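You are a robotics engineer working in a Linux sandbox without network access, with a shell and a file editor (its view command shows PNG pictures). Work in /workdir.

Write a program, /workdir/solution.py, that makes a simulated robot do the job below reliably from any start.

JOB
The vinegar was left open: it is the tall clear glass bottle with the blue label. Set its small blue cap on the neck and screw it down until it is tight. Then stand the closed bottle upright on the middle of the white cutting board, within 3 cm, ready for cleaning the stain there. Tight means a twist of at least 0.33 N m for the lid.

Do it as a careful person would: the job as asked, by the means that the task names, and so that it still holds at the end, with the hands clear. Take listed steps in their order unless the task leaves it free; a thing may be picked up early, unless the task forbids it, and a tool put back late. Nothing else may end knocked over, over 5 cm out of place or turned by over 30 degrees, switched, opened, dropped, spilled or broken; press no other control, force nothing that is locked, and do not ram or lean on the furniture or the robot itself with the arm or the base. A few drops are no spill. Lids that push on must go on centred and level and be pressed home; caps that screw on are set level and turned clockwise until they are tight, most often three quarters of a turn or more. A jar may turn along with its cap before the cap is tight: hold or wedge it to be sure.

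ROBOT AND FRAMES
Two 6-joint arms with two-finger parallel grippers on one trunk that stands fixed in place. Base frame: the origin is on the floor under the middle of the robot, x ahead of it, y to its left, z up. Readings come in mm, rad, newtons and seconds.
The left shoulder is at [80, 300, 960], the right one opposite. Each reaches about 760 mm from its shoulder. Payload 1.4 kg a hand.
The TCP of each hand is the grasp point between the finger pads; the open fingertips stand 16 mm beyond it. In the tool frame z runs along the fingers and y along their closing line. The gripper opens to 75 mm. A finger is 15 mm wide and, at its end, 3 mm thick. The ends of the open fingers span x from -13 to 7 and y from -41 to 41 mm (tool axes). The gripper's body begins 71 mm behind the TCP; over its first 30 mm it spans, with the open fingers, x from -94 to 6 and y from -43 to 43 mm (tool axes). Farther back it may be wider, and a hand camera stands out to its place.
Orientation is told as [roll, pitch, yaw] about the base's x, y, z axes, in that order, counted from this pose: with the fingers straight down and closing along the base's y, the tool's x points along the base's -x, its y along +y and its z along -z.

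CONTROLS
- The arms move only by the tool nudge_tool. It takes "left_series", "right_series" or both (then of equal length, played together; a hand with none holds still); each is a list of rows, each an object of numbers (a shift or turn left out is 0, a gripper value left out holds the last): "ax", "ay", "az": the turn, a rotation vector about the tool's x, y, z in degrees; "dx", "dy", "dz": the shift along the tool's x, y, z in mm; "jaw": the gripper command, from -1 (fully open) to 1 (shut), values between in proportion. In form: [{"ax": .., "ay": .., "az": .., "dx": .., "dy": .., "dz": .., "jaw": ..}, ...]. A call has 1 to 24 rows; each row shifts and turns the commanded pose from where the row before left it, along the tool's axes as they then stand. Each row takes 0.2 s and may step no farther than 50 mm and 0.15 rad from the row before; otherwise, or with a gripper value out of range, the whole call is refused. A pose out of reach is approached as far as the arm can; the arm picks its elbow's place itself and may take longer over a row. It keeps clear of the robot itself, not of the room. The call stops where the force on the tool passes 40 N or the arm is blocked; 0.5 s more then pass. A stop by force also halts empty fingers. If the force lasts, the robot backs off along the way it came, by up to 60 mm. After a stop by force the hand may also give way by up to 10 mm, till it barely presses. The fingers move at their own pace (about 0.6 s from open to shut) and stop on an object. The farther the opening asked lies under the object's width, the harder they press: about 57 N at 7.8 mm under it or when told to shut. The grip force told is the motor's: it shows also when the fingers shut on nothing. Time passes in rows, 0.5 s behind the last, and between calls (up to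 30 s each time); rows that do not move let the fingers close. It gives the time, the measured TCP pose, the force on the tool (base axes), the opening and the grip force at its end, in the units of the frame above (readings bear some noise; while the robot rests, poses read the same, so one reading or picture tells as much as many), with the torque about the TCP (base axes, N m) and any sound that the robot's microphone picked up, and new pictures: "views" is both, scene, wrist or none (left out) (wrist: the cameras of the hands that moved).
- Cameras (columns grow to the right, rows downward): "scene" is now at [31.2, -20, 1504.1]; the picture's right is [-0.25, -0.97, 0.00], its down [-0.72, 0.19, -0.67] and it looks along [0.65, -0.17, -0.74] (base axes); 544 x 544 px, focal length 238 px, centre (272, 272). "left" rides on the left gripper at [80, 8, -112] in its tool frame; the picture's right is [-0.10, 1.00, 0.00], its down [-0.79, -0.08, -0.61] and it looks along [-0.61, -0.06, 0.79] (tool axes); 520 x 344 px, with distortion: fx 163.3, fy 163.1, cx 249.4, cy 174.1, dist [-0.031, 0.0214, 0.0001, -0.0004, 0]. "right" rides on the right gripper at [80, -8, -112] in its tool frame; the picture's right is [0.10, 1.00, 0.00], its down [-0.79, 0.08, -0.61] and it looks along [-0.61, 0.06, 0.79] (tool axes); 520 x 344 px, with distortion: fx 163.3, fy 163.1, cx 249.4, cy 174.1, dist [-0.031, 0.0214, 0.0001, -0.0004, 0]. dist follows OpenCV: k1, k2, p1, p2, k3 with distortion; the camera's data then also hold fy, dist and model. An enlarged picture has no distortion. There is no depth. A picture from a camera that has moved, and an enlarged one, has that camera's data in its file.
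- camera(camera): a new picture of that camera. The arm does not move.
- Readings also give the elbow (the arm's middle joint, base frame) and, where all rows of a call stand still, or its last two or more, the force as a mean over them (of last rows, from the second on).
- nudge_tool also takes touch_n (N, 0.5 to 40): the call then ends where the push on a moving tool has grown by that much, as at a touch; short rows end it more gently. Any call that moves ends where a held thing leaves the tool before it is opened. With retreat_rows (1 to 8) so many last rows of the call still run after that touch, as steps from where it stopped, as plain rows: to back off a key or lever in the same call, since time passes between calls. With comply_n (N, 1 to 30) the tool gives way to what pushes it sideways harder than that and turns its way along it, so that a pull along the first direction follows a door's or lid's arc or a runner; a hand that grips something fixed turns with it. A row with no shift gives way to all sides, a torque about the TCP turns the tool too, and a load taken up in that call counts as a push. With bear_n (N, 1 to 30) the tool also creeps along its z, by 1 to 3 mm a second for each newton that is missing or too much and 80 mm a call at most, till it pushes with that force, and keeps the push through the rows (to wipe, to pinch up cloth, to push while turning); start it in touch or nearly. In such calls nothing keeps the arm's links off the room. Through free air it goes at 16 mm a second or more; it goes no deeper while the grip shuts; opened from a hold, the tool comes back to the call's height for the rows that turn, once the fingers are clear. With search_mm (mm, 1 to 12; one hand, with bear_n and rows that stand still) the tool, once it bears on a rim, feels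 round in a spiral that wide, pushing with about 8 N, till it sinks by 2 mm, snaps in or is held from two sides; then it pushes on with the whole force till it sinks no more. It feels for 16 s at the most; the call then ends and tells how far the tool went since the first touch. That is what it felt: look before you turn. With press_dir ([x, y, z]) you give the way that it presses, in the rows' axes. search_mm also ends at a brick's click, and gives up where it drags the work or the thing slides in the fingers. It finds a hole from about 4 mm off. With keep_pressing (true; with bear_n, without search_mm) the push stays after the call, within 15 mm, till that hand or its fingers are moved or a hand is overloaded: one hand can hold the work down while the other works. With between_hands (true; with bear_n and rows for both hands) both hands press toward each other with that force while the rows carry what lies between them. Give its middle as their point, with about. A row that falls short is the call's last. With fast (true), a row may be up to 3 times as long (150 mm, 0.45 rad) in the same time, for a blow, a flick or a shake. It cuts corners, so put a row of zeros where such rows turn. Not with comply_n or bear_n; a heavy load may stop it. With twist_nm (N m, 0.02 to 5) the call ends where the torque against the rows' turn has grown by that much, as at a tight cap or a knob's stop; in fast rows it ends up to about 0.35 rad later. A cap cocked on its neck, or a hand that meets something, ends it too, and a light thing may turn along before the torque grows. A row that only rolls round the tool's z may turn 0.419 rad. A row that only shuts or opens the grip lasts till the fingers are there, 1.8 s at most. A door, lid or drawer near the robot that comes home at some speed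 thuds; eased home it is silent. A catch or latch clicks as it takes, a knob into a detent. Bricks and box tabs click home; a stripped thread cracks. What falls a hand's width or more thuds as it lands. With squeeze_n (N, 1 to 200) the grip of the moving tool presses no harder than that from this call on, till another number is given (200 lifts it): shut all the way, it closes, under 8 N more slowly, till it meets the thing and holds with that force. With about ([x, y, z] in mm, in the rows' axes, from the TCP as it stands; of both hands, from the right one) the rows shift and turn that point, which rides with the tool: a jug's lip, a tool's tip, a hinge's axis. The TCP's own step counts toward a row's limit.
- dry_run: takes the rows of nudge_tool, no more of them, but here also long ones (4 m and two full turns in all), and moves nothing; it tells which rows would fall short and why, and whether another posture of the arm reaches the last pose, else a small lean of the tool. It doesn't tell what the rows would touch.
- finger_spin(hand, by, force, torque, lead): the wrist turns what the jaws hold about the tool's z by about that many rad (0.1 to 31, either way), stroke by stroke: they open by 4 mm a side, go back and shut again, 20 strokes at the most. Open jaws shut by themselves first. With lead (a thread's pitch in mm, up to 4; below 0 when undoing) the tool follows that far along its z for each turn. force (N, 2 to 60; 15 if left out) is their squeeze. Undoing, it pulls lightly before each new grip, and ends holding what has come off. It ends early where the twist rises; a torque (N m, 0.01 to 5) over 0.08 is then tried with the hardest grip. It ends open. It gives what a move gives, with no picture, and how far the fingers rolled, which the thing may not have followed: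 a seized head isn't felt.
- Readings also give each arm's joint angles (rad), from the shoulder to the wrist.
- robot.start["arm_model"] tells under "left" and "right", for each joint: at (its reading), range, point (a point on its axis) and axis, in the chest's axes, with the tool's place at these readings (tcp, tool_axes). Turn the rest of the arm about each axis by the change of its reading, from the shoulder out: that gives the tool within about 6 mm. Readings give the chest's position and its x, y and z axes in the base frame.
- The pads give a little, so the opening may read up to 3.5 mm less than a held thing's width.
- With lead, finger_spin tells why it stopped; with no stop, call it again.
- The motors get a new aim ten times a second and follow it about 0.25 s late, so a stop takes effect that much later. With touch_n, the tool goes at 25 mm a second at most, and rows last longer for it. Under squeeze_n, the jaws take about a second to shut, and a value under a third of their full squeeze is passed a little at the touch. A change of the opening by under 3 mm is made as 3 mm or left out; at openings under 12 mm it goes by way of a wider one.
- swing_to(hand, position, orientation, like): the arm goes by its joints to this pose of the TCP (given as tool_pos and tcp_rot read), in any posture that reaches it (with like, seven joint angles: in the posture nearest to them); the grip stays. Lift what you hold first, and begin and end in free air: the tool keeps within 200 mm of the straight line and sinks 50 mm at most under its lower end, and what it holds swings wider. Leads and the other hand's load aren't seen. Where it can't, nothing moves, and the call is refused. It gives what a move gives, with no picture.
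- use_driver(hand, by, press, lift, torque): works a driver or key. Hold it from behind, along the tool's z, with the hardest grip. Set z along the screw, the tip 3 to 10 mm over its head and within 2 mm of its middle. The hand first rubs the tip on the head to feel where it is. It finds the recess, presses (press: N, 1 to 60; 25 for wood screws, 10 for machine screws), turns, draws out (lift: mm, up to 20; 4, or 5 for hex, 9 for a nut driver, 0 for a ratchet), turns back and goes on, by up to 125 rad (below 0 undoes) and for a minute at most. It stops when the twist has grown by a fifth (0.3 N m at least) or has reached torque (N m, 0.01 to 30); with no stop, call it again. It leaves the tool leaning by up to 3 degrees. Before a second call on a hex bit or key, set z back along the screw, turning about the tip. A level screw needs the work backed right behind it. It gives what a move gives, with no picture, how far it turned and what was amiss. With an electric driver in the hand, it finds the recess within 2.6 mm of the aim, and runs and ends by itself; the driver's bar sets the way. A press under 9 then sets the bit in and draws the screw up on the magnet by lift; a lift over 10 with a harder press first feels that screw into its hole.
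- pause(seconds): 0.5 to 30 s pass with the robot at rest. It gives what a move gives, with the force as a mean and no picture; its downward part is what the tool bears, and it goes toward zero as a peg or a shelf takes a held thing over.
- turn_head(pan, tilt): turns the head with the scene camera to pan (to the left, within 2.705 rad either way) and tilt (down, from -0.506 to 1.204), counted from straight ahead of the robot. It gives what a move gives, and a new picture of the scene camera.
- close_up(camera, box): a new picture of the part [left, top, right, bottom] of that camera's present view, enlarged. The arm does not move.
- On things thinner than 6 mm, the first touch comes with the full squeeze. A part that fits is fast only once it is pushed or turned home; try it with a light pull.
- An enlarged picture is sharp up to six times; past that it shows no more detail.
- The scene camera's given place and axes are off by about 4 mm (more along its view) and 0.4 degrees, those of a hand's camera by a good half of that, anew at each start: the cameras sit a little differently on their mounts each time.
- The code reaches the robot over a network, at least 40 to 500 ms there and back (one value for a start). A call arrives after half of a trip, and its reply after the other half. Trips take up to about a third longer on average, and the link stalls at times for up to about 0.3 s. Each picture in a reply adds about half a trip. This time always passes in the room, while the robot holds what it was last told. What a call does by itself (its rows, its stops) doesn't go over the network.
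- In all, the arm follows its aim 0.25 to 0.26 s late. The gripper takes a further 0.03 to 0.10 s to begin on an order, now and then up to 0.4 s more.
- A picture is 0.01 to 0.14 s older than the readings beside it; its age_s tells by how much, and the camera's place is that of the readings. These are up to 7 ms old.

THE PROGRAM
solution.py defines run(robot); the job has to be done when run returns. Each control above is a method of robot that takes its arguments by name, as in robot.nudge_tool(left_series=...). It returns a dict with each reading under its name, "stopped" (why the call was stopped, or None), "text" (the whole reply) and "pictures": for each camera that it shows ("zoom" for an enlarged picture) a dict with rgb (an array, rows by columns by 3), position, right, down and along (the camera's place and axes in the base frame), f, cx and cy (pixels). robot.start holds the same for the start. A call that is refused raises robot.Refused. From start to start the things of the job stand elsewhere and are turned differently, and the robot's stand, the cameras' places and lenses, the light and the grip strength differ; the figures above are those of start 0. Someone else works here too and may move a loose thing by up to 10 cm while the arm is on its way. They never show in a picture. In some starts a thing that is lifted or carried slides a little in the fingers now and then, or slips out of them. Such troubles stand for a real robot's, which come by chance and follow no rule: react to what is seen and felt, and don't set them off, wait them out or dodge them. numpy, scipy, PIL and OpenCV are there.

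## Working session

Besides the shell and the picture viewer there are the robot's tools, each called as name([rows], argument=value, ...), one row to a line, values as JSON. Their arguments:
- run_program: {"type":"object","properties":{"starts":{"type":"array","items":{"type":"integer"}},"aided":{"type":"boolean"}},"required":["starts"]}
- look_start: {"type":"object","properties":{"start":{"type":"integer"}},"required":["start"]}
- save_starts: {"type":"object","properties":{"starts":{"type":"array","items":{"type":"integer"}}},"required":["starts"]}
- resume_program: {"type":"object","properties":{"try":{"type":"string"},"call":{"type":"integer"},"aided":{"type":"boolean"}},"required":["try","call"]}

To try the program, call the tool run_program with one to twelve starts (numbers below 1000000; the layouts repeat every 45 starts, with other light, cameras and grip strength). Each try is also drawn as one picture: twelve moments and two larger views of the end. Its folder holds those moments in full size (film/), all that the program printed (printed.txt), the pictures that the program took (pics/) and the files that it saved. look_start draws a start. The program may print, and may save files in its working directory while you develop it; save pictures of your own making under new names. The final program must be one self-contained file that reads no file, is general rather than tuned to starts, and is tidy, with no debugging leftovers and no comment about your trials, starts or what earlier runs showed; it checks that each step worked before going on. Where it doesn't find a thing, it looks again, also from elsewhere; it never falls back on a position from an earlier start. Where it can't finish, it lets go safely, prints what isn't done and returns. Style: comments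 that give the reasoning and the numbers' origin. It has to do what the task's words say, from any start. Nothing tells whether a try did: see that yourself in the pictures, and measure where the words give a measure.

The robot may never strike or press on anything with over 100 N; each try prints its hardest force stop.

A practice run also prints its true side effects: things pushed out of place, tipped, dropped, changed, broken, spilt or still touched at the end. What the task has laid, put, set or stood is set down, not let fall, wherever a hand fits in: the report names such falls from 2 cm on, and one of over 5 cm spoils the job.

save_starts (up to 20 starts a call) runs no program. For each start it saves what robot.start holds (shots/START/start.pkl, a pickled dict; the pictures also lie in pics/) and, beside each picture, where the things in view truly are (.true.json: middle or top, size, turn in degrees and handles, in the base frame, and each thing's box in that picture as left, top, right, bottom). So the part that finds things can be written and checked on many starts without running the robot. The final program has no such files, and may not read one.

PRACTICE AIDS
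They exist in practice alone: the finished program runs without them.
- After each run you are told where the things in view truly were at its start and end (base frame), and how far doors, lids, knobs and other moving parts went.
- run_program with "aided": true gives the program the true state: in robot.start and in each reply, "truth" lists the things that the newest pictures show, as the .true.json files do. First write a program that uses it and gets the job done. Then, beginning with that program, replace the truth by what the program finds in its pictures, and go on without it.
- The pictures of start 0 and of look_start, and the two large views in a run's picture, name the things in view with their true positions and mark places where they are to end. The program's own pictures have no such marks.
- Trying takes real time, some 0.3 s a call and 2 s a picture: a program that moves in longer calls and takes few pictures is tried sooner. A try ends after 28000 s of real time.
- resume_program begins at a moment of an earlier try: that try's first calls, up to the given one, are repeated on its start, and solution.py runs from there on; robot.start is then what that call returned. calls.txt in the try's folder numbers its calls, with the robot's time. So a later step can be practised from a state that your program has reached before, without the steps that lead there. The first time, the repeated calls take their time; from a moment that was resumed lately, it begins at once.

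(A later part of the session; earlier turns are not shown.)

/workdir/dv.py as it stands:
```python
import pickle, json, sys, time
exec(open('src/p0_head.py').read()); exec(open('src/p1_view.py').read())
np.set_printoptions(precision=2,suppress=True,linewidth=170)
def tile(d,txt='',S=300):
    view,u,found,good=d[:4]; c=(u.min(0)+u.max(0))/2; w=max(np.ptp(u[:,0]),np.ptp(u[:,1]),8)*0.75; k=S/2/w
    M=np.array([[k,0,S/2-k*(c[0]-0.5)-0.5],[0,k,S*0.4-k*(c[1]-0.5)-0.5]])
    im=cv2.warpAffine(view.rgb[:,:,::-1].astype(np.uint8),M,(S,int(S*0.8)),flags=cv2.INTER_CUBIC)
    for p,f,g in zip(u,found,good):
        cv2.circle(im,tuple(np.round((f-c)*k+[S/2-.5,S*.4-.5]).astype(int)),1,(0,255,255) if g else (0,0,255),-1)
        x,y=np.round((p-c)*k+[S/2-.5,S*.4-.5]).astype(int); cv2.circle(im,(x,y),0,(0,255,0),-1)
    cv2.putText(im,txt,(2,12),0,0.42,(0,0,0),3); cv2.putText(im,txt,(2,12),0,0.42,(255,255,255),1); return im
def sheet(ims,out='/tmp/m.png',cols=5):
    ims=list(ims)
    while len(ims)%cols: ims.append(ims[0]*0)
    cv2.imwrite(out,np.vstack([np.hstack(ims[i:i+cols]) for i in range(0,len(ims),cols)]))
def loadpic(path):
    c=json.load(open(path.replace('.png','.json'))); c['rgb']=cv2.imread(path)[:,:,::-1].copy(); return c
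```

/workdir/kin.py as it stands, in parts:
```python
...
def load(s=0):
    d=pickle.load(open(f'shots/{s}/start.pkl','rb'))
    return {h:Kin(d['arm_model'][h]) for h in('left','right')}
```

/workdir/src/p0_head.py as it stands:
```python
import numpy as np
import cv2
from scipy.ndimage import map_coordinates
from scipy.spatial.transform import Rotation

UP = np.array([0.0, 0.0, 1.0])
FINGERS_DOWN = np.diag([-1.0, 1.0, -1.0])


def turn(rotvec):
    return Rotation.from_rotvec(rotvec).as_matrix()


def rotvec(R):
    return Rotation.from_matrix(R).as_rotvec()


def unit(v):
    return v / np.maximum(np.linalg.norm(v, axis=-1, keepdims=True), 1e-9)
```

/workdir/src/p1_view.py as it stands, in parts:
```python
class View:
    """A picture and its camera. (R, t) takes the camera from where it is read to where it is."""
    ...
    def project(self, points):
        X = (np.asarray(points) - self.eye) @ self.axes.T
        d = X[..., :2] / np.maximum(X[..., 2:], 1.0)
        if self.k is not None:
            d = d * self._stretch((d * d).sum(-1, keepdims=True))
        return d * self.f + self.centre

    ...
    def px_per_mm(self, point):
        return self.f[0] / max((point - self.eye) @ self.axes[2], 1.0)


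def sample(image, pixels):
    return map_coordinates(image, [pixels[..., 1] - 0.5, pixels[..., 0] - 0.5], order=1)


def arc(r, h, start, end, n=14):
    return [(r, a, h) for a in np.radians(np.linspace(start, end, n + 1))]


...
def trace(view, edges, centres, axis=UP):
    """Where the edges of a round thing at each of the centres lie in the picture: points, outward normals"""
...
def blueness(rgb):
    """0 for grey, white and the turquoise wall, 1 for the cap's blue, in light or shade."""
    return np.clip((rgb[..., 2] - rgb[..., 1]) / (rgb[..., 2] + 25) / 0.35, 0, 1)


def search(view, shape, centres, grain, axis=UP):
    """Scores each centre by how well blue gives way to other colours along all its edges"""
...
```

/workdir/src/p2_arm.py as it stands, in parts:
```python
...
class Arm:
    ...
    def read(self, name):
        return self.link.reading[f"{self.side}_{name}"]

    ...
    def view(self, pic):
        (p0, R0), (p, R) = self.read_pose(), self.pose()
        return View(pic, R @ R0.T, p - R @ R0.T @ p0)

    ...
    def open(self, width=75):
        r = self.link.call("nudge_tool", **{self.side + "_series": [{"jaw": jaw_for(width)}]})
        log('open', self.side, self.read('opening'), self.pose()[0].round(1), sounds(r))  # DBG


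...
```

run_program(starts=[0,4,10,13,19,24,28,31,32,34,36,44], aided=true)

```text
start 0: the program ran to its end; ended at 45 s after 35 calls; force stops 0; side effects: none; picture: runs/014_start0/film.png
truly, at the start (base frame, mm): condiment bottle middle [748.0, 0.0, 966.0], turned -23.0 degrees; board top [658.0, -350.0, 861.0], turned 94.0 degrees; plastic board middle [658.0, -350.0, 855.0], turned 94.0 degrees; lid middle [620.0, 130.0, 859.0], turned -90.0 degrees
truly, at the end (base frame, mm): condiment bottle middle [748.0, 0.0, 966.0], turned -23.0 degrees; board top [658.0, -350.0, 861.0], turned 94.0 degrees; lid middle [620.0, 130.0, 859.0], turned -90.0 degrees; plastic board middle [658.0, -350.0, 855.0], turned 94.0 degrees

start 4: the program ran to its end; ended at 35 s after 35 calls; force stops 0; side effects: none; picture: runs/014_start4/film.png
truly, at the start (base frame, mm): condiment bottle middle [540.0, 31.0, 966.0], turned 73.0 degrees; board top [567.0, -228.0, 861.0], turned -101.0 degrees; plastic board middle [567.0, -228.0, 855.0], turned -101.0 degrees; lid middle [570.0, 130.0, 859.0], turned -90.0 degrees; top drawer unit drawer middle [773.0, -390.0, 726.0], slid to 0.0 (shut 0.0, open 663.0); left pot cupboard door middle [489.0, 359.0, 460.0], turned to 0.0 degrees (shut 0.0, open 108.0)
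truly, at the end (base frame, mm): condiment bottle middle [540.0, 31.0, 966.0], turned 73.0 degrees; board top [567.0, -228.0, 861.0], turned -101.0 degrees; lid middle [570.0, 130.0, 859.0], turned -90.0 degrees; plastic board middle [567.0, -228.0, 855.0], turned -101.0 degrees; mug middle [810.0, -70.0, 897.0], turned 110.0 degrees
truly, parts that move: top drawer unit drawer slides from 0 (shut) to 663 (open) mm: 0 at the start, 0 to 0 on the way, 0 at the end; left pot cupboard door turns from 0 (shut) to 108 (open) degrees: 0 at the start, 0 to 0 on the way, 0 at the end

start 10: the program ran to its end; ended at 32 s after 35 calls; force stops 0; side effects: none; picture: runs/014_start10/film.png
truly, at the start (base frame, mm): condiment bottle middle [659.0, 157.0, 966.0], turned -36.0 degrees; board top [590.0, -180.0, 861.0], turned -90.0 degrees; lid middle [570.0, 180.0, 859.0], turned -90.0 degrees; plastic board middle [590.0, -180.0, 855.0], turned -90.0 degrees; top drawer unit drawer middle [773.0, -340.0, 726.0], slid to 0.0 (shut 0.0, open 663.0); left pot cupboard door middle [489.0, 409.0, 460.0], turned to 0.0 degrees (shut 0.0, open 108.0)
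truly, at the end (base frame, mm): condiment bottle middle [659.0, 157.0, 966.0], turned -36.0 degrees; board top [590.0, -180.0, 861.0], turned -90.0 degrees; lid middle [570.0, 180.0, 859.0], turned -90.0 degrees; mug middle [810.0, -20.0, 897.0], turned 110.0 degrees
truly, parts that move: top drawer unit drawer slides from 0 (shut) to 663 (open) mm: 0 at the start, 0 to 0 on the way, 0 at the end; left pot cupboard door turns from 0 (shut) to 108 (open) degrees: 0 at the start, 0 to 0 on the way, 0 at the end

start 13: the program ran to its end; ended at 33 s after 35 calls; force stops 0; side effects: none; picture: runs/014_start13/film.png
truly, at the start (base frame, mm): condiment bottle middle [667.0, 35.0, 966.0], turned -13.0 degrees; board top [551.0, -287.0, 861.0], turned 100.0 degrees; plastic board middle [551.0, -287.0, 855.0], turned 100.0 degrees; lid middle [570.0, 180.0, 859.0], turned -90.0 degrees; top drawer unit drawer middle [773.0, -340.0, 726.0], slid to 0.0 (shut 0.0, open 663.0)
truly, at the end (base frame, mm): condiment bottle middle [667.0, 35.0, 966.0], turned -13.0 degrees; board top [551.0, -287.0, 861.0], turned 100.0 degrees; lid middle [570.0, 180.0, 859.0], turned -90.0 degrees; plastic board middle [551.0, -287.0, 855.0], turned 100.0 degrees; mug middle [810.0, -20.0, 897.0], turned 110.0 degrees
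truly, parts that move: top drawer unit drawer slides from 0 (shut) to 663 (open) mm: 0 at the start, 0 to 0 on the way, 0 at the end

start 19: the program ran to its end; ended at 36 s after 35 calls; force stops 0; side effects: none; picture: runs/014_start19/film.png
truly, at the start (base frame, mm): condiment bottle middle [629.0, 121.0, 966.0], turned -24.0 degrees; board top [554.0, -121.0, 861.0], turned -90.0 degrees; lid middle [570.0, 230.0, 859.0], turned -90.0 degrees; plastic board middle [554.0, -121.0, 855.0], turned -90.0 degrees; top drawer unit drawer middle [773.0, -290.0, 726.0], slid to 0.0 (shut 0.0, open 663.0)
truly, at the end (base frame, mm): condiment bottle middle [629.0, 121.0, 966.0], turned -24.0 degrees; board top [554.0, -121.0, 861.0], turned -90.0 degrees; lid middle [570.0, 230.0, 859.0], turned -90.0 degrees; mug middle [810.0, 30.0, 897.0], turned 110.0 degrees; plastic board middle [554.0, -121.0, 855.0], turned -90.0 degrees
truly, parts that move: top drawer unit drawer slides from 0 (shut) to 663 (open) mm: 0 at the start, 0 to 0 on the way, 0 at the end

start 24: the program ran to its end; ended at 33 s after 35 calls; force stops 0; side effects: none; picture: runs/014_start24/film.png
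truly, at the start (base frame, mm): condiment bottle middle [749.0, 60.0, 966.0], turned 68.0 degrees; board top [709.0, -296.0, 861.0], turned -94.0 degrees; plastic board middle [709.0, -296.0, 855.0], turned -94.0 degrees; lid middle [670.0, 130.0, 859.0], turned -90.0 degrees
truly, at the end (base frame, mm): condiment bottle middle [749.0, 60.0, 966.0], turned 68.0 degrees; board top [709.0, -296.0, 861.0], turned -94.0 degrees; lid middle [670.0, 130.0, 859.0], turned -90.0 degrees

start 28: the program ran to its end; ended at 33 s after 35 calls; force stops 0; side effects: none; picture: runs/014_start28/film.png
truly, at the start (base frame, mm): condiment bottle middle [603.0, 33.0, 966.0], turned 74.0 degrees; board top [690.0, -180.0, 861.0], turned -90.0 degrees; lid middle [670.0, 180.0, 859.0], turned -90.0 degrees; plastic board middle [690.0, -180.0, 855.0], turned -90.0 degrees
truly, at the end (base frame, mm): condiment bottle middle [603.0, 33.0, 966.0], turned 74.0 degrees; board top [690.0, -180.0, 861.0], turned -90.0 degrees; lid middle [670.0, 180.0, 859.0], turned -90.0 degrees

start 31: the program ran to its end; ended at 35 s after 35 calls; force stops 0; side effects: none; picture: runs/014_start31/film.png
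truly, at the start (base frame, mm): condiment bottle middle [696.0, 150.0, 966.0], turned -130.0 degrees; board top [626.0, -83.0, 861.0], turned 83.0 degrees; lid middle [620.0, 180.0, 859.0], turned -90.0 degrees; plastic board middle [626.0, -83.0, 855.0], turned 83.0 degrees
truly, at the end (base frame, mm): condiment bottle middle [696.0, 150.0, 966.0], turned -130.0 degrees; board top [626.0, -83.0, 861.0], turned 83.0 degrees; lid middle [620.0, 180.0, 859.0], turned -90.0 degrees; plastic board middle [626.0, -83.0, 855.0], turned 83.0 degrees

start 32: the program ran to its end; ended at 36 s after 35 calls; force stops 0; side effects: none; picture: runs/014_start32/film.png
truly, at the start (base frame, mm): condiment bottle middle [651.0, 37.0, 966.0], turned -45.0 degrees; plastic board middle [568.0, -355.0, 855.0], turned -90.0 degrees; lid middle [570.0, 130.0, 859.0], turned -90.0 degrees; top drawer unit drawer middle [773.0, -390.0, 726.0], slid to 0.0 (shut 0.0, open 663.0); left pot cupboard door middle [489.0, 359.0, 460.0], turned to 0.0 degrees (shut 0.0, open 108.0)
truly, at the end (base frame, mm): condiment bottle middle [651.0, 37.0, 966.0], turned -45.0 degrees; board top [568.0, -355.0, 861.0], turned -90.0 degrees; lid middle [570.0, 130.0, 859.0], turned -90.0 degrees; plastic board middle [568.0, -355.0, 855.0], turned -90.0 degrees
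truly, parts that move: top drawer unit drawer slides from 0 (shut) to 663 (open) mm: 0 at the start, 0 to 0 on the way, 0 at the end; left pot cupboard door turns from 0 (shut) to 108 (open) degrees: 0 at the start, 0 to 0 on the way, 0 at the end

start 34: the program ran to its end; ended at 37 s after 35 calls; force stops 0; side effects: none; picture: runs/014_start34/film.png
truly, at the start (base frame, mm): condiment bottle middle [552.0, 111.0, 966.0], turned 12.0 degrees; board top [574.0, -240.0, 861.0], turned -118.0 degrees; plastic board middle [574.0, -240.0, 855.0], turned -118.0 degrees; lid middle [570.0, 180.0, 859.0], turned -90.0 degrees; top drawer unit drawer middle [773.0, -340.0, 726.0], slid to 0.0 (shut 0.0, open 663.0); left pot cupboard door middle [489.0, 409.0, 460.0], turned to 0.0 degrees (shut 0.0, open 108.0)
truly, at the end (base frame, mm): condiment bottle middle [552.0, 111.0, 966.0], turned 12.0 degrees; board top [574.0, -240.0, 861.0], turned -118.0 degrees; lid middle [570.0, 180.0, 859.0], turned -90.0 degrees; plastic board middle [574.0, -240.0, 855.0], turned -118.0 degrees; mug middle [810.0, -20.0, 897.0], turned 110.0 degrees
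truly, parts that move: top drawer unit drawer slides from 0 (shut) to 663 (open) mm: 0 at the start, 0 to 0 on the way, 0 at the end; left pot cupboard door turns from 0 (shut) to 108 (open) degrees: 0 at the start, 0 to 0 on the way, 0 at the end

start 36: the program ran to its end; ended at 37 s after 35 calls; force stops 0; side effects: none; picture: runs/014_start36/film.png
truly, at the start (base frame, mm): condiment bottle middle [594.0, 91.0, 966.0], turned -62.0 degrees; board top [640.0, -130.0, 861.0], turned -90.0 degrees; lid middle [620.0, 230.0, 859.0], turned -90.0 degrees; plastic board middle [640.0, -130.0, 855.0], turned -90.0 degrees
truly, at the end (base frame, mm): condiment bottle middle [594.0, 91.0, 966.0], turned -62.0 degrees; board top [640.0, -130.0, 861.0], turned -90.0 degrees; lid middle [620.0, 230.0, 859.0], turned -90.0 degrees; plastic board middle [640.0, -130.0, 855.0], turned -90.0 degrees; mug middle [860.0, 30.0, 897.0], turned 110.0 degrees

start 44: the program ran to its end; ended at 33 s after 35 calls; force stops 0; side effects: none; picture: runs/014_start44/film.png
truly, at the start (base frame, mm): condiment bottle middle [701.0, 128.0, 966.0], turned 28.0 degrees; board top [623.0, -120.0, 861.0], turned 101.0 degrees; lid middle [620.0, 180.0, 859.0], turned -90.0 degrees; plastic board middle [623.0, -120.0, 855.0], turned 101.0 degrees
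truly, at the end (base frame, mm): condiment bottle middle [701.0, 128.0, 966.0], turned 28.0 degrees; board top [623.0, -120.0, 861.0], turned 101.0 degrees; lid middle [620.0, 180.0, 859.0], turned -90.0 degrees; plastic board middle [623.0, -120.0, 855.0], turned 101.0 degrees
```

```bash
cd /workdir; cat > jl.py <<'E'
import pickle,glob,numpy as np
np.set_printoptions(precision=1,suppress=True,linewidth=200)
K=np.array([80,80,80,10,10,10])*1e3
for f in sorted(glob.glob('runs/014_*/jl.pkl')):
    D=[d for d in pickle.load(open(f,'rb')) if d[0]=='left']
    qd,qc,qm,way=[np.array([d[i] for d in D]) for i in (1,2,3,4)]
    e=(qc-qm)*1000; dq=np.diff(qm,axis=0)*1000; e=e[1:]; dq=dq[2:]; e=e[2:]
    out=[]
    for j in range(6):
        m=np.abs(dq[:,j])>1.5; A=np.c_[np.ones(m.sum()),np.sign(dq[m,j])]
        x=np.linalg.lstsq(A,e[m,j],rcond=None)[0]; out.append('b%5.1f d%4.1f s%3.1f'%(*x,np.std(e[m,j]-A@x)))
    print(f[9:16],' | '.join(out))
import matplotlib; matplotlib.use('Agg'); import matplotlib.pyplot as plt
fig,ax=plt.subplots(3,4,figsize=(14,8))
for r,s in enumerate((4,24,36)):
    D=[d for d in pickle.load(open(f'runs/014_start{s}/jl.pkl','rb')) if d[0]=='left']
    qd,qc,qm,way=[np.array([d[i] for d in D]) for i in (1,2,3,4)]
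    e=((qc-qm)*1000)[3:]; dq=(np.diff(qm,axis=0)*1000)[2:]
    for c,j in enumerate((0,1,2,3)): ax[r,c].scatter(np.arcsinh(dq[:,j]/2),e[:,j],c=np.arange(len(e))); ax[r,c].set_title(f'{s} j{j+1}'); ax[r,c].grid()
plt.tight_layout(); plt.savefig('/tmp/m.png',dpi=80)
E
python3 jl.py
```

```text
start0/ b  1.5 d 4.2 s3.7 | b -3.0 d12.3 s4.4 | b  0.7 d10.5 s6.5 | b -2.7 d 7.5 s5.4 | b -0.1 d 4.7 s4.1 | b  0.3 d 4.6 s2.8
start10 b  0.6 d 3.6 s1.8 | b -1.8 d12.0 s3.1 | b -0.2 d 9.4 s5.9 | b -2.1 d 7.6 s5.1 | b  0.8 d 5.7 s3.1 | b -0.9 d 4.4 s3.2
start13 b -0.8 d 3.8 s2.8 | b -3.6 d10.7 s2.9 | b  1.3 d 7.8 s6.0 | b -1.6 d 6.5 s6.4 | b  0.4 d 5.3 s4.7 | b -1.1 d 5.0 s1.7
start19 b -1.2 d 2.9 s2.5 | b -0.3 d12.2 s3.3 | b -3.8 d 9.6 s6.9 | b  2.3 d 5.2 s6.7 | b -0.6 d 4.3 s3.2 | b  1.4 d 5.3 s2.6
start24 b  1.4 d 3.4 s2.0 | b -0.9 d13.0 s3.1 | b -1.5 d 9.9 s5.2 | b  0.5 d 9.0 s4.5 | b  0.8 d 3.6 s3.2 | b  0.7 d 5.3 s2.2
start28 b  0.8 d 4.6 s2.2 | b -1.6 d11.9 s4.2 | b -1.1 d 9.6 s7.2 | b -1.6 d 8.6 s5.9 | b  0.3 d 5.5 s3.5 | b  0.2 d 3.1 s2.9
start31 b -0.4 d 4.3 s1.2 | b -1.1 d12.6 s5.1 | b -1.5 d 9.3 s8.0 | b -0.8 d 6.7 s6.7 | b -2.3 d 4.9 s2.8 | b  0.5 d 5.1 s1.5
start32 b -2.1 d 3.7 s3.5 | b -1.1 d12.4 s3.6 | b -3.5 d 9.9 s6.4 | b  1.1 d 8.0 s4.6 | b -2.4 d 3.5 s4.6 | b  1.3 d 5.1 s2.9
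start34 b  0.0 d 2.5 s1.9 | b -3.6 d13.2 s4.0 | b  1.1 d 9.6 s5.9 | b -3.5 d10.2 s6.8 | b  1.4 d 4.1 s3.2 | b  0.5 d 5.6 s2.4
start36 b  0.9 d 3.6 s1.4 | b  0.4 d11.6 s2.1 | b -3.7 d 8.3 s4.0 | b  0.5 d 6.3 s3.7 | b  1.4 d 5.8 s2.8 | b  0.2 d 5.1 s2.4
start4/ b  2.5 d 3.8 s2.6 | b -0.1 d10.8 s5.0 | b -3.4 d 8.5 s6.6 | b  0.9 d 7.2 s6.3 | b  4.1 d 4.6 s4.8 | b  0.2 d 5.0 s3.3
start44 b  1.3 d 2.6 s2.2 | b  0.8 d13.0 s3.7 | b -4.7 d 8.1 s7.3 | b  1.0 d 7.8 s6.3 | b  0.7 d 3.4 s4.0 | b -0.2 d 3.9 s2.6Traceback (most recent call last):
  File "/workdir/jl.py", line 13, in <module>
    import matplotlib; matplotlib.use('Agg'); import matplotlib.pyplot as plt
    ^^^^^^^^^^^^^^^^^
ModuleNotFoundError: No module named 'matplotlib'
```

View /tmp/m.png

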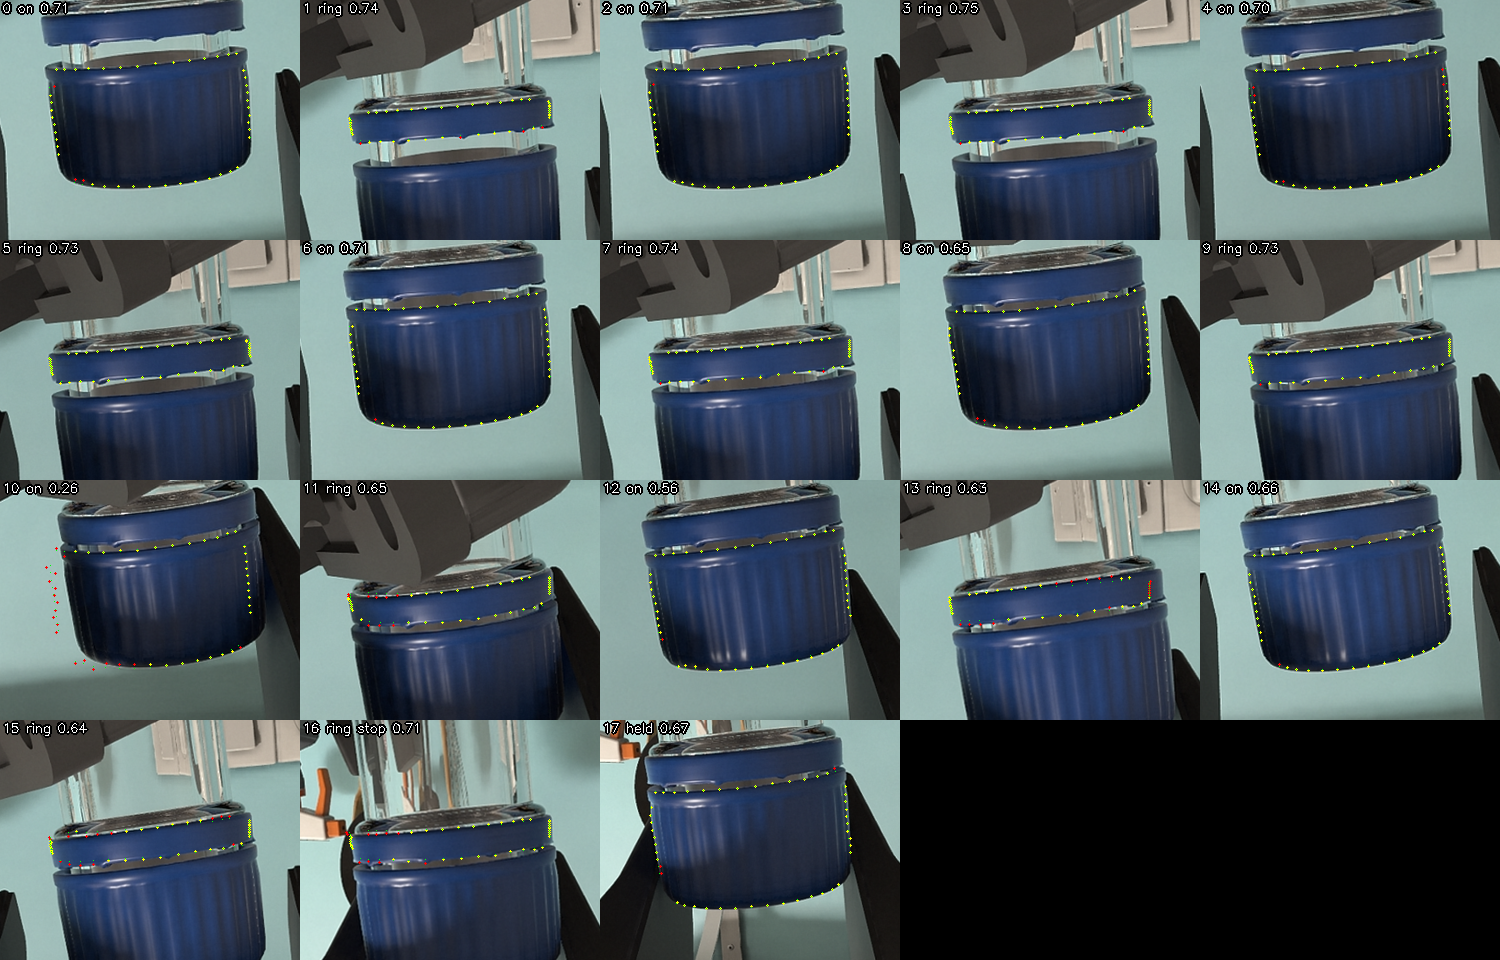

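```bash
cd /workdir; cat > jl2.py <<'E'
import pickle,glob,numpy as np
np.set_printoptions(precision=0,suppress=True,linewidth=200,sign=' ')
for s in (28,):
    D=[d for d in pickle.load(open(f'runs/014_start{s}/jl.pkl','rb')) if d[0]=='left']
    for a,b in zip(D[:-1],D[1:]):
        f=lambda v:' '.join('%4.0f'%x for x in v)
        tau=b[5].T@np.r_[b[6],1000*np.array(b[7])]
        print('want',f((b[1]-a[3])*1e3),'| got',f((b[3]-a[3])*1e3),'| c-m',f((b[2]-b[3])*1e3),'| tau',f(-tau/np.array([80,80,80,10,10,10])))
E
python3 jl2.py
```

```text
want  384 -116  -89 -234 -109  -81 | got  385 -112  -91 -232 -109  -80 | c-m    3    6   -8  -10   -5   -6 | tau    7   -1    5   31  -28    1
want  163  490 -583 -177   46   67 | got  163  492 -590 -182   48   70 | c-m    4    8   -3   -4    3    2 | tau   10   -5   -9  -47  -20    9
want  -12    0   18   -8  -13   -8 | got   -9   -1   19   -6  -14  -12 | c-m   -6    1    9  -10   -4   -1 | tau   -3    9   18   93    5   -7
want  -13  -33  124  -94   -9   -1 | got  -12  -34  133  -94   -8    0 | c-m   -6   -9    1   -8   -5   -1 | tau    0   13   35  182   -0    0
want    9   12  -67   47   10    4 | got    9   10  -72   52    7    2 | c-m    5   12   -5    2    8    7 | tau    8   -7  -23 -130  -16    8
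want   -0   15  -39   25    2    1 | got   -2   15  -37   23    3    1 | c-m    1   10  -11   10    4    5 | tau   -6  -10  -30 -169   18   -2
want  -22  -16    3   15  -23  -10 | got  -23  -10    5   18  -24  -14 | c-m   -3  -16    8    5   -4   -1 | tau   -8   -7  -10  -40   15  -11
want    9   19  -70   40    8    7 | got    7   18  -73   38    5    7 | c-m    6   10   -7   10    8    5 | tau    5  -17  -42 -234   -4    3
want   40  -10   43  -29   37   16 | got   35   -1   34  -19   28   17 | c-m    9  -19   19  -18   14    4 | tau    9   10   36  207  -21   15
want  -18   -6   33  -36  -12  -11 | got  -19   -1   24  -26  -11   -7 | c-m   -3  -16   20  -18   -5   -9 | tau   -7    5   21  123   11   -6
want   19  -19    5    6   16    4 | got   15  -16    7    6   16    5 | c-m    8  -13    8    8    5    3 | tau   11   14   36  206  -31   21
want   11  -14   17   -8    7    1 | got   10   -8   11   -2    8    0 | c-m    5  -16   16  -14    4    6 | tau    4    2   15   97   -9    8
want   -1    0   -8    2   -4   -0 | got   -5    0   -1   -0   -6   -1 | c-m   -1   -0  -17   10   -3    1 | tau    3  -17  -24 -116   -9   -2
want   12   42  -55    8   10    5 | got   12   40  -51    4   12    2 | c-m    4   12  -15   12    3    7 | tau    4  -14  -31 -171   -5    3
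want   -7    5   -1   -3   -8   -0 | got   -7    7   -1    2   -6   -2 | c-m   -4    8    0  -13   -6    1 | tau    1   -8  -18 -103   -5   -0
want   -3  -14   16   -9   -4   -0 | got   -4   -6   14   -7   -3    2 | c-m   -3  -18   12  -10   -6   -2 | tau   -9   11   30  175   19   -0
want   18   -0    2  -10   15    6 | got   18    2   14  -15   17    6 | c-m    4   -2   -1   -3    3    4 | tau   10  -18  -33 -168  -22    8
want    8   -3  -45   40    5    2 | got    6   -1  -45   40    1    5 | c-m    6  -13  -10    7    9    3 | tau    1  -18  -22  -94   -3    7
want    1   -5    1    1    3   -2 | got    3   -2   -4    5    5   -5 | c-m    3  -14    5    5    3   -2 | tau    6    5   17  100  -13    3
want  -22  -11   21  -11  -20   -6 | got  -20   -9   26  -12  -17   -7 | c-m   -6  -12    5   -7   -9   -4 | tau   -5   13   37  210    5   -9
want  -21    9  -22    7  -21   -7 | got  -21    5  -15    4  -16   -4 | c-m   -5   14  -17   11  -10   -8 | tau   -1   -8  -25 -146   -0   -6
want  -20  -67  143  -75  -23  -11 | got  -18  -66  157  -78  -19  -15 | c-m   -6  -11   -4   -5   -9   -1 | tau   -2   16   38  197   -2   -5
want    0   35  -96   48   -2    5 | got    0   26  -82   40    1    8 | c-m   -0   20  -23   16   -7    2 | tau   -5  -18  -41 -217    7    3
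want   24   15  -36   25   20    8 | got   24   14  -32   25   19   10 | c-m    4   11  -14    9    6    2 | tau    5  -16  -42 -230   -5    6
want   -1   11   -9   -5   -0   -3 | got   -1   11   -7   -4    0   -6 | c-m   -0   10  -11   -9   -1   -2 | tau   -0  -13  -26 -138    4   -5
want    1    8  -36   26    1    3 | got   -0    8  -37   26   -4    8 | c-m    5   10   -9    8    4    0 | tau    4  -16  -30 -155   -8    3
```

```bash
cd /workdir; cat > jl3.py <<'E'
import pickle,glob,numpy as np
np.set_printoptions(precision=1,suppress=True,linewidth=200)
allr=[];alle=[]; M=[]
for f in sorted(glob.glob('runs/014_*/jl.pkl')):
    D=[d for d in pickle.load(open(f,'rb')) if d[0]=='left']
    A=[];y=[];E=[]
    for a,b in zip(D[2:-1],D[3:]):
        J=b[5]*np.array([1,1,1,200,200,200])[:,None]; e=J@(b[3]-b[1]); E.append(e)
        A.append(np.c_[np.eye(6),J*b[4]*1e-3]); y.append(e); M.append(((b[1]-a[3])*1e3,(b[3]-b[1])*1e3,a[4]*b[4],e))
    x=np.linalg.lstsq(np.vstack(A),np.concatenate(y),rcond=None)[0]; r=(np.concatenate(y)-np.vstack(A)@x).reshape(-1,6); E=np.array(E)
    print(f[9:16],'mean',E.mean(0)[:3],'sd',E.std(0),'| dδ',-x[6:],'res',r.std(0)[:3])
W,Er,S,E=[np.array(v) for v in zip(*M)]
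for j in range(5):
    for lo,hi in ((1.2,3),(3,6),(6,12),(12,30),(30,300)):
        o=[]
        for same in (1,-1):
            m=(np.abs(W[:,j])>lo)&(np.abs(W[:,j])<=hi)&(S[:,j]==same); v=Er[m,j]*np.sign(W[m,j]); o.append('%3d %5.1f±%3.1f'%(m.sum(),v.mean(),v.std()) if m.sum() else '')
        print('j',j+1,lo,hi,o)
E
python3 jl3.py
```

```text
start0/ mean [ 0.2  0.6 -1.5] sd [1.  1.2 1.9 0.4 0.8 0.5] | dδ [ 0.2  1.2 -1.6 -2.1 -1.2  0.1] res [0.9 1.1 1.7]
start10 mean [ 0.  -0.  -1.2] sd [0.9 0.7 1.5 0.5 0.9 0.6] | dδ [-0.9  1.5 -0.6 -0.3 -0.3 -0. ] res [0.9 0.6 1.2]
start13 mean [ 0.4 -0.5 -1.5] sd [0.7 0.7 1.3 0.3 0.8 0.6] | dδ [-0.3  1.1  1.3  2.2 -0.4  0.1] res [0.8 0.7 1.2]
start19 mean [-0.1 -0.5 -1.8] sd [0.7 1.1 2.1 0.5 0.9 0.7] | dδ [-1.5  2.  -1.5 -1.7 -1.5  0.7] res [0.7 0.9 1.6]
start24 mean [ 0.2  0.5 -1.1] sd [0.8 0.8 2.2 0.5 1.2 0.5] | dδ [-0.7  2.3 -2.7 -1.3 -1.6  0.4] res [0.7 0.8 1.2]
start28 mean [-0.   0.3 -1.5] sd [0.7 0.7 2.  0.6 0.9 0.5] | dδ [ 0.4  1.6 -1.3  1.   0.1 -1.2] res [0.7 0.7 1.5]
start31 mean [ 0.2  0.2 -1. ] sd [0.9 0.7 2.2 0.3 1.2 0.6] | dδ [ 0.3  2.1 -2.2 -2.2 -0.   0.3] res [0.8 0.7 1.6]
start32 mean [-0.1 -0.6 -1.8] sd [1.  1.1 1.4 0.4 0.5 0.5] | dδ [ 0.3  0.7 -1.6 -1.5 -1.1  0.4] res [1.  1.  1.1]
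start34 mean [ 0.2 -0.3 -1.8] sd [0.6 0.7 2.8 0.5 1.6 0.5] | dδ [-1.3  2.8 -2.5  0.2 -1.1  0.5] res [0.6 0.5 1.8]
start36 mean [-0.2  0.2 -1.3] sd [0.5 0.6 1.7 0.5 0.8 0.5] | dδ [-0.7  1.9 -1.2 -1.4  0.4  0. ] res [0.4 0.5 1.1]
start4/ mean [ 0.1  0.8 -1.7] sd [0.8 0.9 1.7 0.4 0.9 0.6] | dδ [ 0.   1.3 -1.5 -1.1  0.8  0.7] res [0.8 0.9 1.3]
start44 mean [-0.3  0.5 -1.3] sd [0.8 0.7 2.1 0.4 1.2 0.5] | dδ [-0.9  1.9 -1.8 -1.1 -0.7 -0.5] res [0.7 0.6 1.7]
j 1 1.2 3 ['  5  -0.2±1.7', ' 13   1.9±1.4']
j 1 3 6 [' 14   0.4±3.1', ' 16   0.9±1.4']
j 1 6 12 [' 39   0.0±2.7', ' 29  -0.9±2.5']
j 1 12 30 [' 38  -0.3±2.8', ' 52  -0.3±2.4']
j 1 30 300 [' 20  -0.1±2.2', ' 23  -0.3±1.8']
j 2 1.2 3 ['  4   0.2±2.8', ' 10  -0.0±1.3']
j 2 3 6 [' 13   0.5±3.5', ' 11  -1.7±1.5']
j 2 6 12 [' 24  -0.7±3.9', ' 21  -3.5±3.0']
j 2 12 30 [' 39  -1.5±3.7', ' 57  -4.0±4.2']
j 2 30 300 [' 37  -1.4±3.0', ' 50  -4.6±3.8']
j 3 1.2 3 ['  6   6.5±5.2', '  7   1.6±4.1']
j 3 3 6 [' 10   3.3±3.9', '  8   4.0±6.2']
j 3 6 12 [' 13   2.2±6.4', ' 14   0.8±7.2']
j 3 12 30 [' 26  -1.1±6.6', ' 37   1.1±7.3']
j 3 30 300 [' 56  -1.8±6.1', ' 88   0.0±6.7']
j 4 1.2 3 ['  8   3.0±5.1', '  6   1.1±4.3']
j 4 3 6 [' 13   1.9±3.5', ' 10   3.4±4.8']
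j 4 6 12 [' 26   0.3±6.1', ' 32   0.7±4.3']
j 4 12 30 [' 30  -2.2±5.3', ' 45   1.4±5.7']
j 4 30 300 [' 36  -2.7±5.2', ' 61  -0.6±6.3']
j 5 1.2 3 [' 14   1.0±4.0', ' 12   2.9±2.5']
j 5 3 6 [' 21  -0.8±2.2', ' 23   0.9±3.1']
j 5 6 12 [' 32  -0.6±4.2', ' 30   0.1±3.6']
j 5 12 30 [' 39  -1.8±4.2', ' 61   0.5±3.5']
j 5 30 300 [' 16  -2.4±3.9', ' 16  -1.7±2.9']
```

```bash
cd /workdir; cat > sc.py <<'E'
from dv import *
import glob
def scenes(pat='runs/014_*'):
    for f in sorted(glob.glob(pat+'/scene.pkl')): yield f.split('/')[1],pickle.load(open(f,'rb'))
def tru(T,name):
    return [o for o in T if o['name']==name and not(name=='lid' and o['size'][0]>40)][0]
if __name__=='__main__':
    S=list(scenes()); print(S[0][1]['a']['rgb'].shape,[round(s['a']['f']/s['wide']['f'],1) for _,s in S],[round(s['b']['f']/s['wide']['f'],1) for _,s in S])
    sheet([cv2.resize(s['a']['rgb'][:,:,::-1],(380,380),interpolation=cv2.INTER_AREA) for _,s in S],cols=4)
    sheet([cv2.resize(s['b']['rgb'][:,:,::-1],(300,300),interpolation=cv2.INTER_AREA) for _,s in S],'/tmp/m2.png',cols=4)
E
python3 sc.py
```

```text
(544, 544, 3) [3.1, 3.3, 2.6, 3.6, 3.0, 3.1, 3.3, 3.2, 3.3, 3.4, 3.0, 3.0] [2.6, 2.8, 2.2, 3.1, 2.5, 2.6, 2.8, 2.7, 2.8, 2.8, 2.5, 2.5]
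```

View /tmp/m.png

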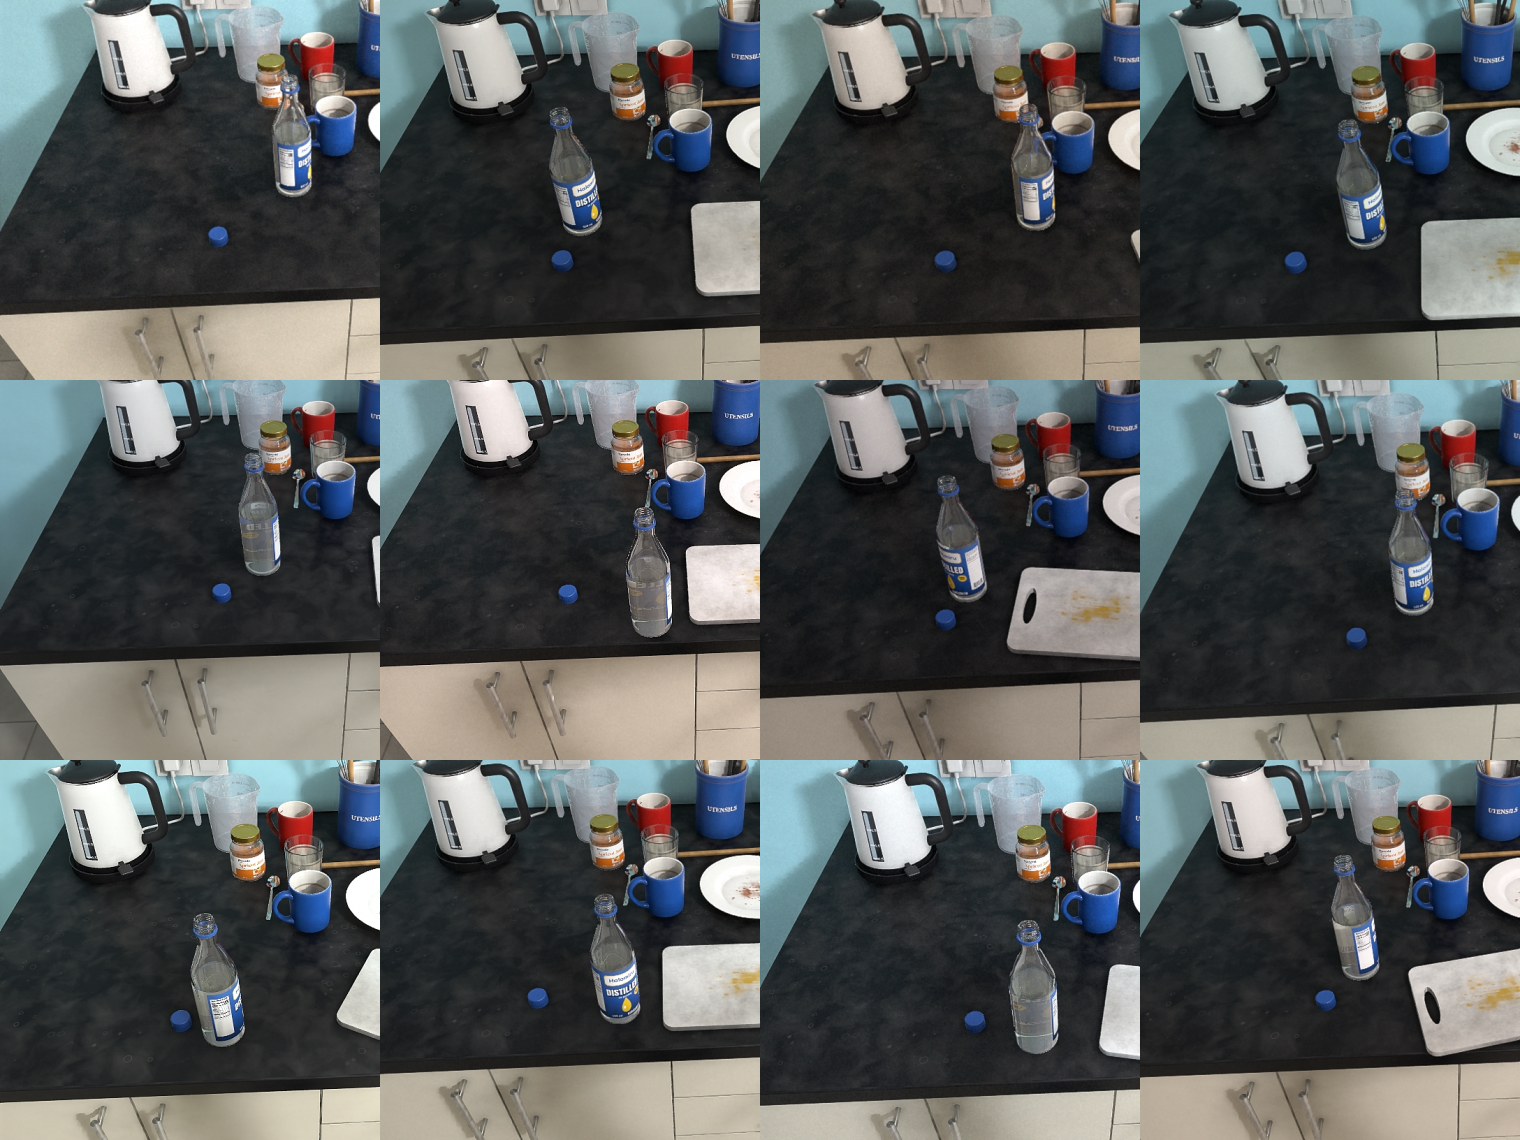

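View /tmp/m2.png

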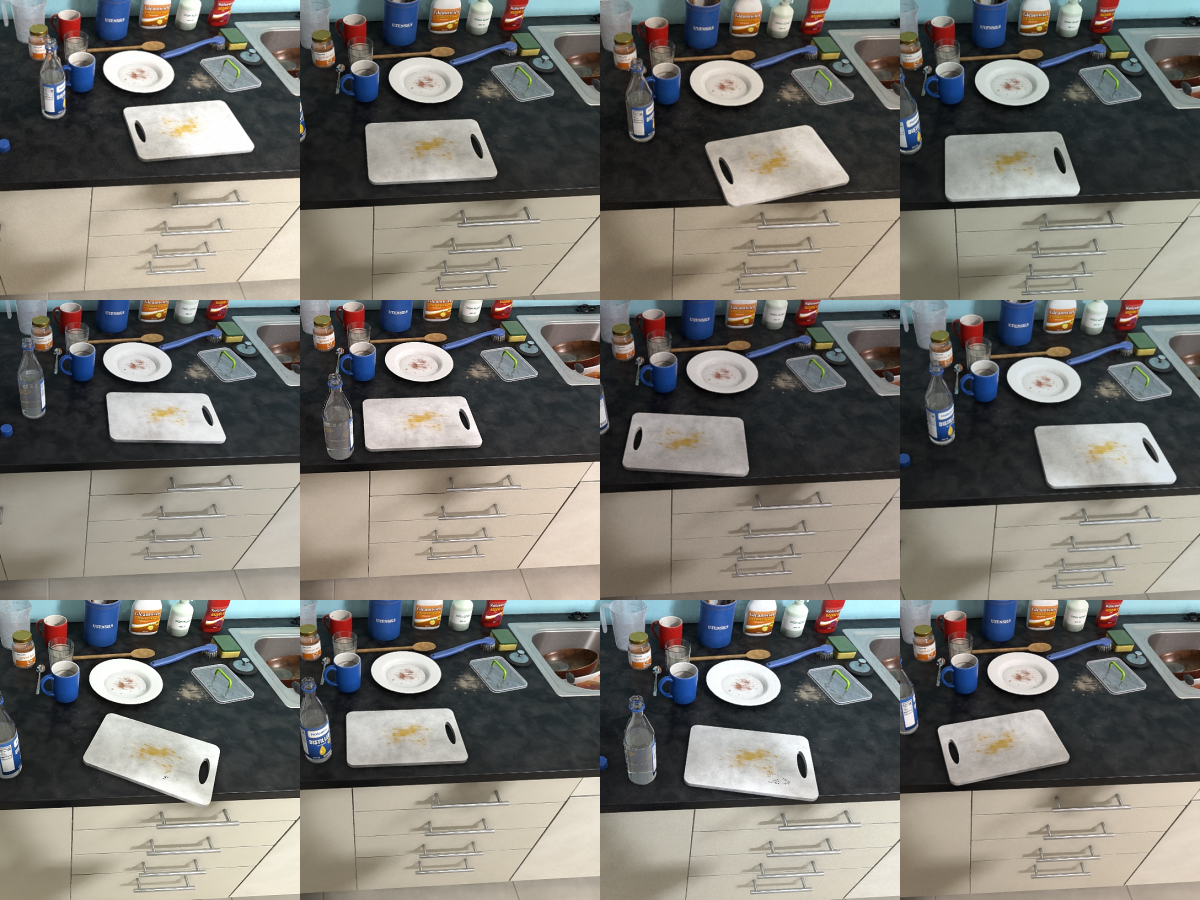

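```bash
cd /workdir; cat > src/p3_scene.py <<'E'

COUNTER = 850.0
SLAB = 30.0
RING_Z = 216.0
BOARD = np.array([300.0, 190.0, 11.0])


def level_grid(low, high, z, step):
    x, y = np.meshgrid(np.arange(low[0], high[0], step), np.arange(low[1], high[1], step), indexing="ij")
    return np.stack([x, y, np.full_like(x, z)], -1)


def brightness(view, points):
    return np.sqrt(sample(cv2.GaussianBlur(view.rgb.mean(2), (0, 0), 0.7), view.project(points)) / 255)


def find_edge(view):
    grid = level_grid((380, -450), (680, 350), COUNTER - SLAB, 2.0)
    light = brightness(view, grid)
    return float(grid[3 + np.median(light[:-6] - light[6:], axis=1).argmax(), 0, 0])


def find_board(view, low, high):
    step = 3.0
    centre = (np.array(low) + high) / 2
    reach = np.linalg.norm(np.subtract(high, low)) / 2
    best = (0, None, None)
    half = np.round((BOARD[1::-1] + [8, 3]) / 2 / step).astype(int)
    for angle in np.radians(np.arange(-90, 90, 2.0)):
        R = turn(angle * UP)
        grid = level_grid((-reach, -reach), (reach, reach), COUNTER + BOARD[2] / 2, step) @ R.T + np.r_[centre, 0]
        light = brightness(view, grid).astype(np.float32)
        score = 1.0
        for axis in (0, 1):
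            along = cv2.blur(light, (2 * half[1] - 8, 1) if axis == 0 else (1, 2 * half[0] - 8))
            rise = np.roll(along, -1, axis) + np.roll(along, -2, axis) - np.roll(along, 1, axis) - np.roll(along, 2, axis)
            score = score * np.maximum(np.roll(rise, half[axis], axis) / 2, 0) * np.maximum(-np.roll(rise, -half[axis], axis) / 2, 0)
        i = np.unravel_index(score.argmax(), score.shape)
        if score[i] ** 0.25 > best[0]:
            best = (float(score[i] ** 0.25), grid[i][:2], angle)
    return best


def bottle_outline(view, rings):
    """how strongly the picture changes across the outline of a bottle under each ring"""
    gy, gx = np.gradient(cv2.GaussianBlur(np.sqrt(view.rgb.mean(2) / 255), (0, 0), 1.5 * view.px_per_mm(rings.mean(0))))
    norm = np.hypot(gx, gy) + 0.006
    profile = [(33, -195), (33, -85), (16, -25)]
    r, h = [np.interp(np.linspace(0, 2, 21), [0, 1, 2], v) for v in zip(*profile)]
    edges = [[(a, s * np.pi / 2, b) for a, b in zip(r, h)] for s in (1, -1)] + [arc(32, -213, -60, 60, 8)]
    return np.mean([np.abs(sample(gx / norm, u) * n[..., 0] + sample(gy / norm, u) * n[..., 1]).mean(1) for u, n in zip(*trace(view, edges, rings))], 0)


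def sightings(view, shape, low, high, z, count=4):
    grid = level_grid(low, high, z, 1.5).reshape(-1, 3)
    front = grid + 13 * unit((view.eye - grid) * [1, 1, 0])
    grid = grid[sample(blueness(cv2.GaussianBlur(view.rgb, (0, 0), 0.8)), view.project(front)) > 0.3]
    if not len(grid):
        return []
    score = search(view, shape, grid, 1.5)
    found = []
    while len(found) < count and score.max() > 0.1:
        best = grid[score.argmax()]
        found.append((float(score.max()), best))
        score[np.linalg.norm(grid - best, axis=1) < 25] = 0
    return found
E
cat > sc2.py <<'E'
from sc import *
exec(open('src/p3_scene.py').read())
for name,s in scenes():
    T=s['truth']; a,b,w=View(s['a']),View(s['b']),View(s['wide']); t=time.time()
    B=np.array(tru(T,'condiment bottle')['centre']); C=np.array(tru(T,'lid')['centre']); K=tru(T,'plastic board')
    e=find_edge(w); sb,kb,an=find_board(b,(400,-560),(860,140)); t1=time.time()
    cs=sightings(a,cap_edges,(430,-100),(850,350),859); rs=sightings(a,ring_edges,(430,-100),(850,350),1066)
    ol=bottle_outline(a,np.array([r for _,r in rs]))
    print(name[4:],'e %.0f'%(e-C[0]),'board %.2f'%sb,kb-K['centre'][:2],'%.0f'%((np.degrees(an)-K['yaw'])%180-90),'cap',(cs[0][1]-C)[:2],['%.2f'%c[0] for c in cs],'ring',(rs[0][1]-B)[:2],['%.2f/%.2f'%(c[0],o) for c,o in zip(rs,ol)],'%.1f %.1f'%(t1-t,time.time()-t1))
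E
python3 sc2.py
```

```text
start0 e -106 board 0.46 [ 4.1  -0.91] 0 cap [ 0.5 -2. ] ['0.74', '0.40', '0.39', '0.29'] ring [-3.   0.5] ['0.73/0.88', '0.32/0.27', '0.31/0.23', '0.26/0.30'] 1.5 0.1Traceback (most recent call last):
  File "/workdir/sc2.py", line 5, in <module>
    B=np.array(tru(T,'condiment bottle')['centre']); C=np.array(tru(T,'lid')['centre']); K=tru(T,'plastic board')
                                                                                           ~~~^^^^^^^^^^^^^^^^^^^
  File "/workdir/sc.py", line 6, in tru
    return [o for o in T if o['name']==name and not(name=='lid' and o['size'][0]>40)][0]
           ~~~~~~~~~~~~~~~~~~~~~~~~~~~~~~~~~~~~~~~~~~~~~~~~~~~~~~~~~~~~~~~~~~~~~~~~~~^^^
IndexError: list index out of range
```

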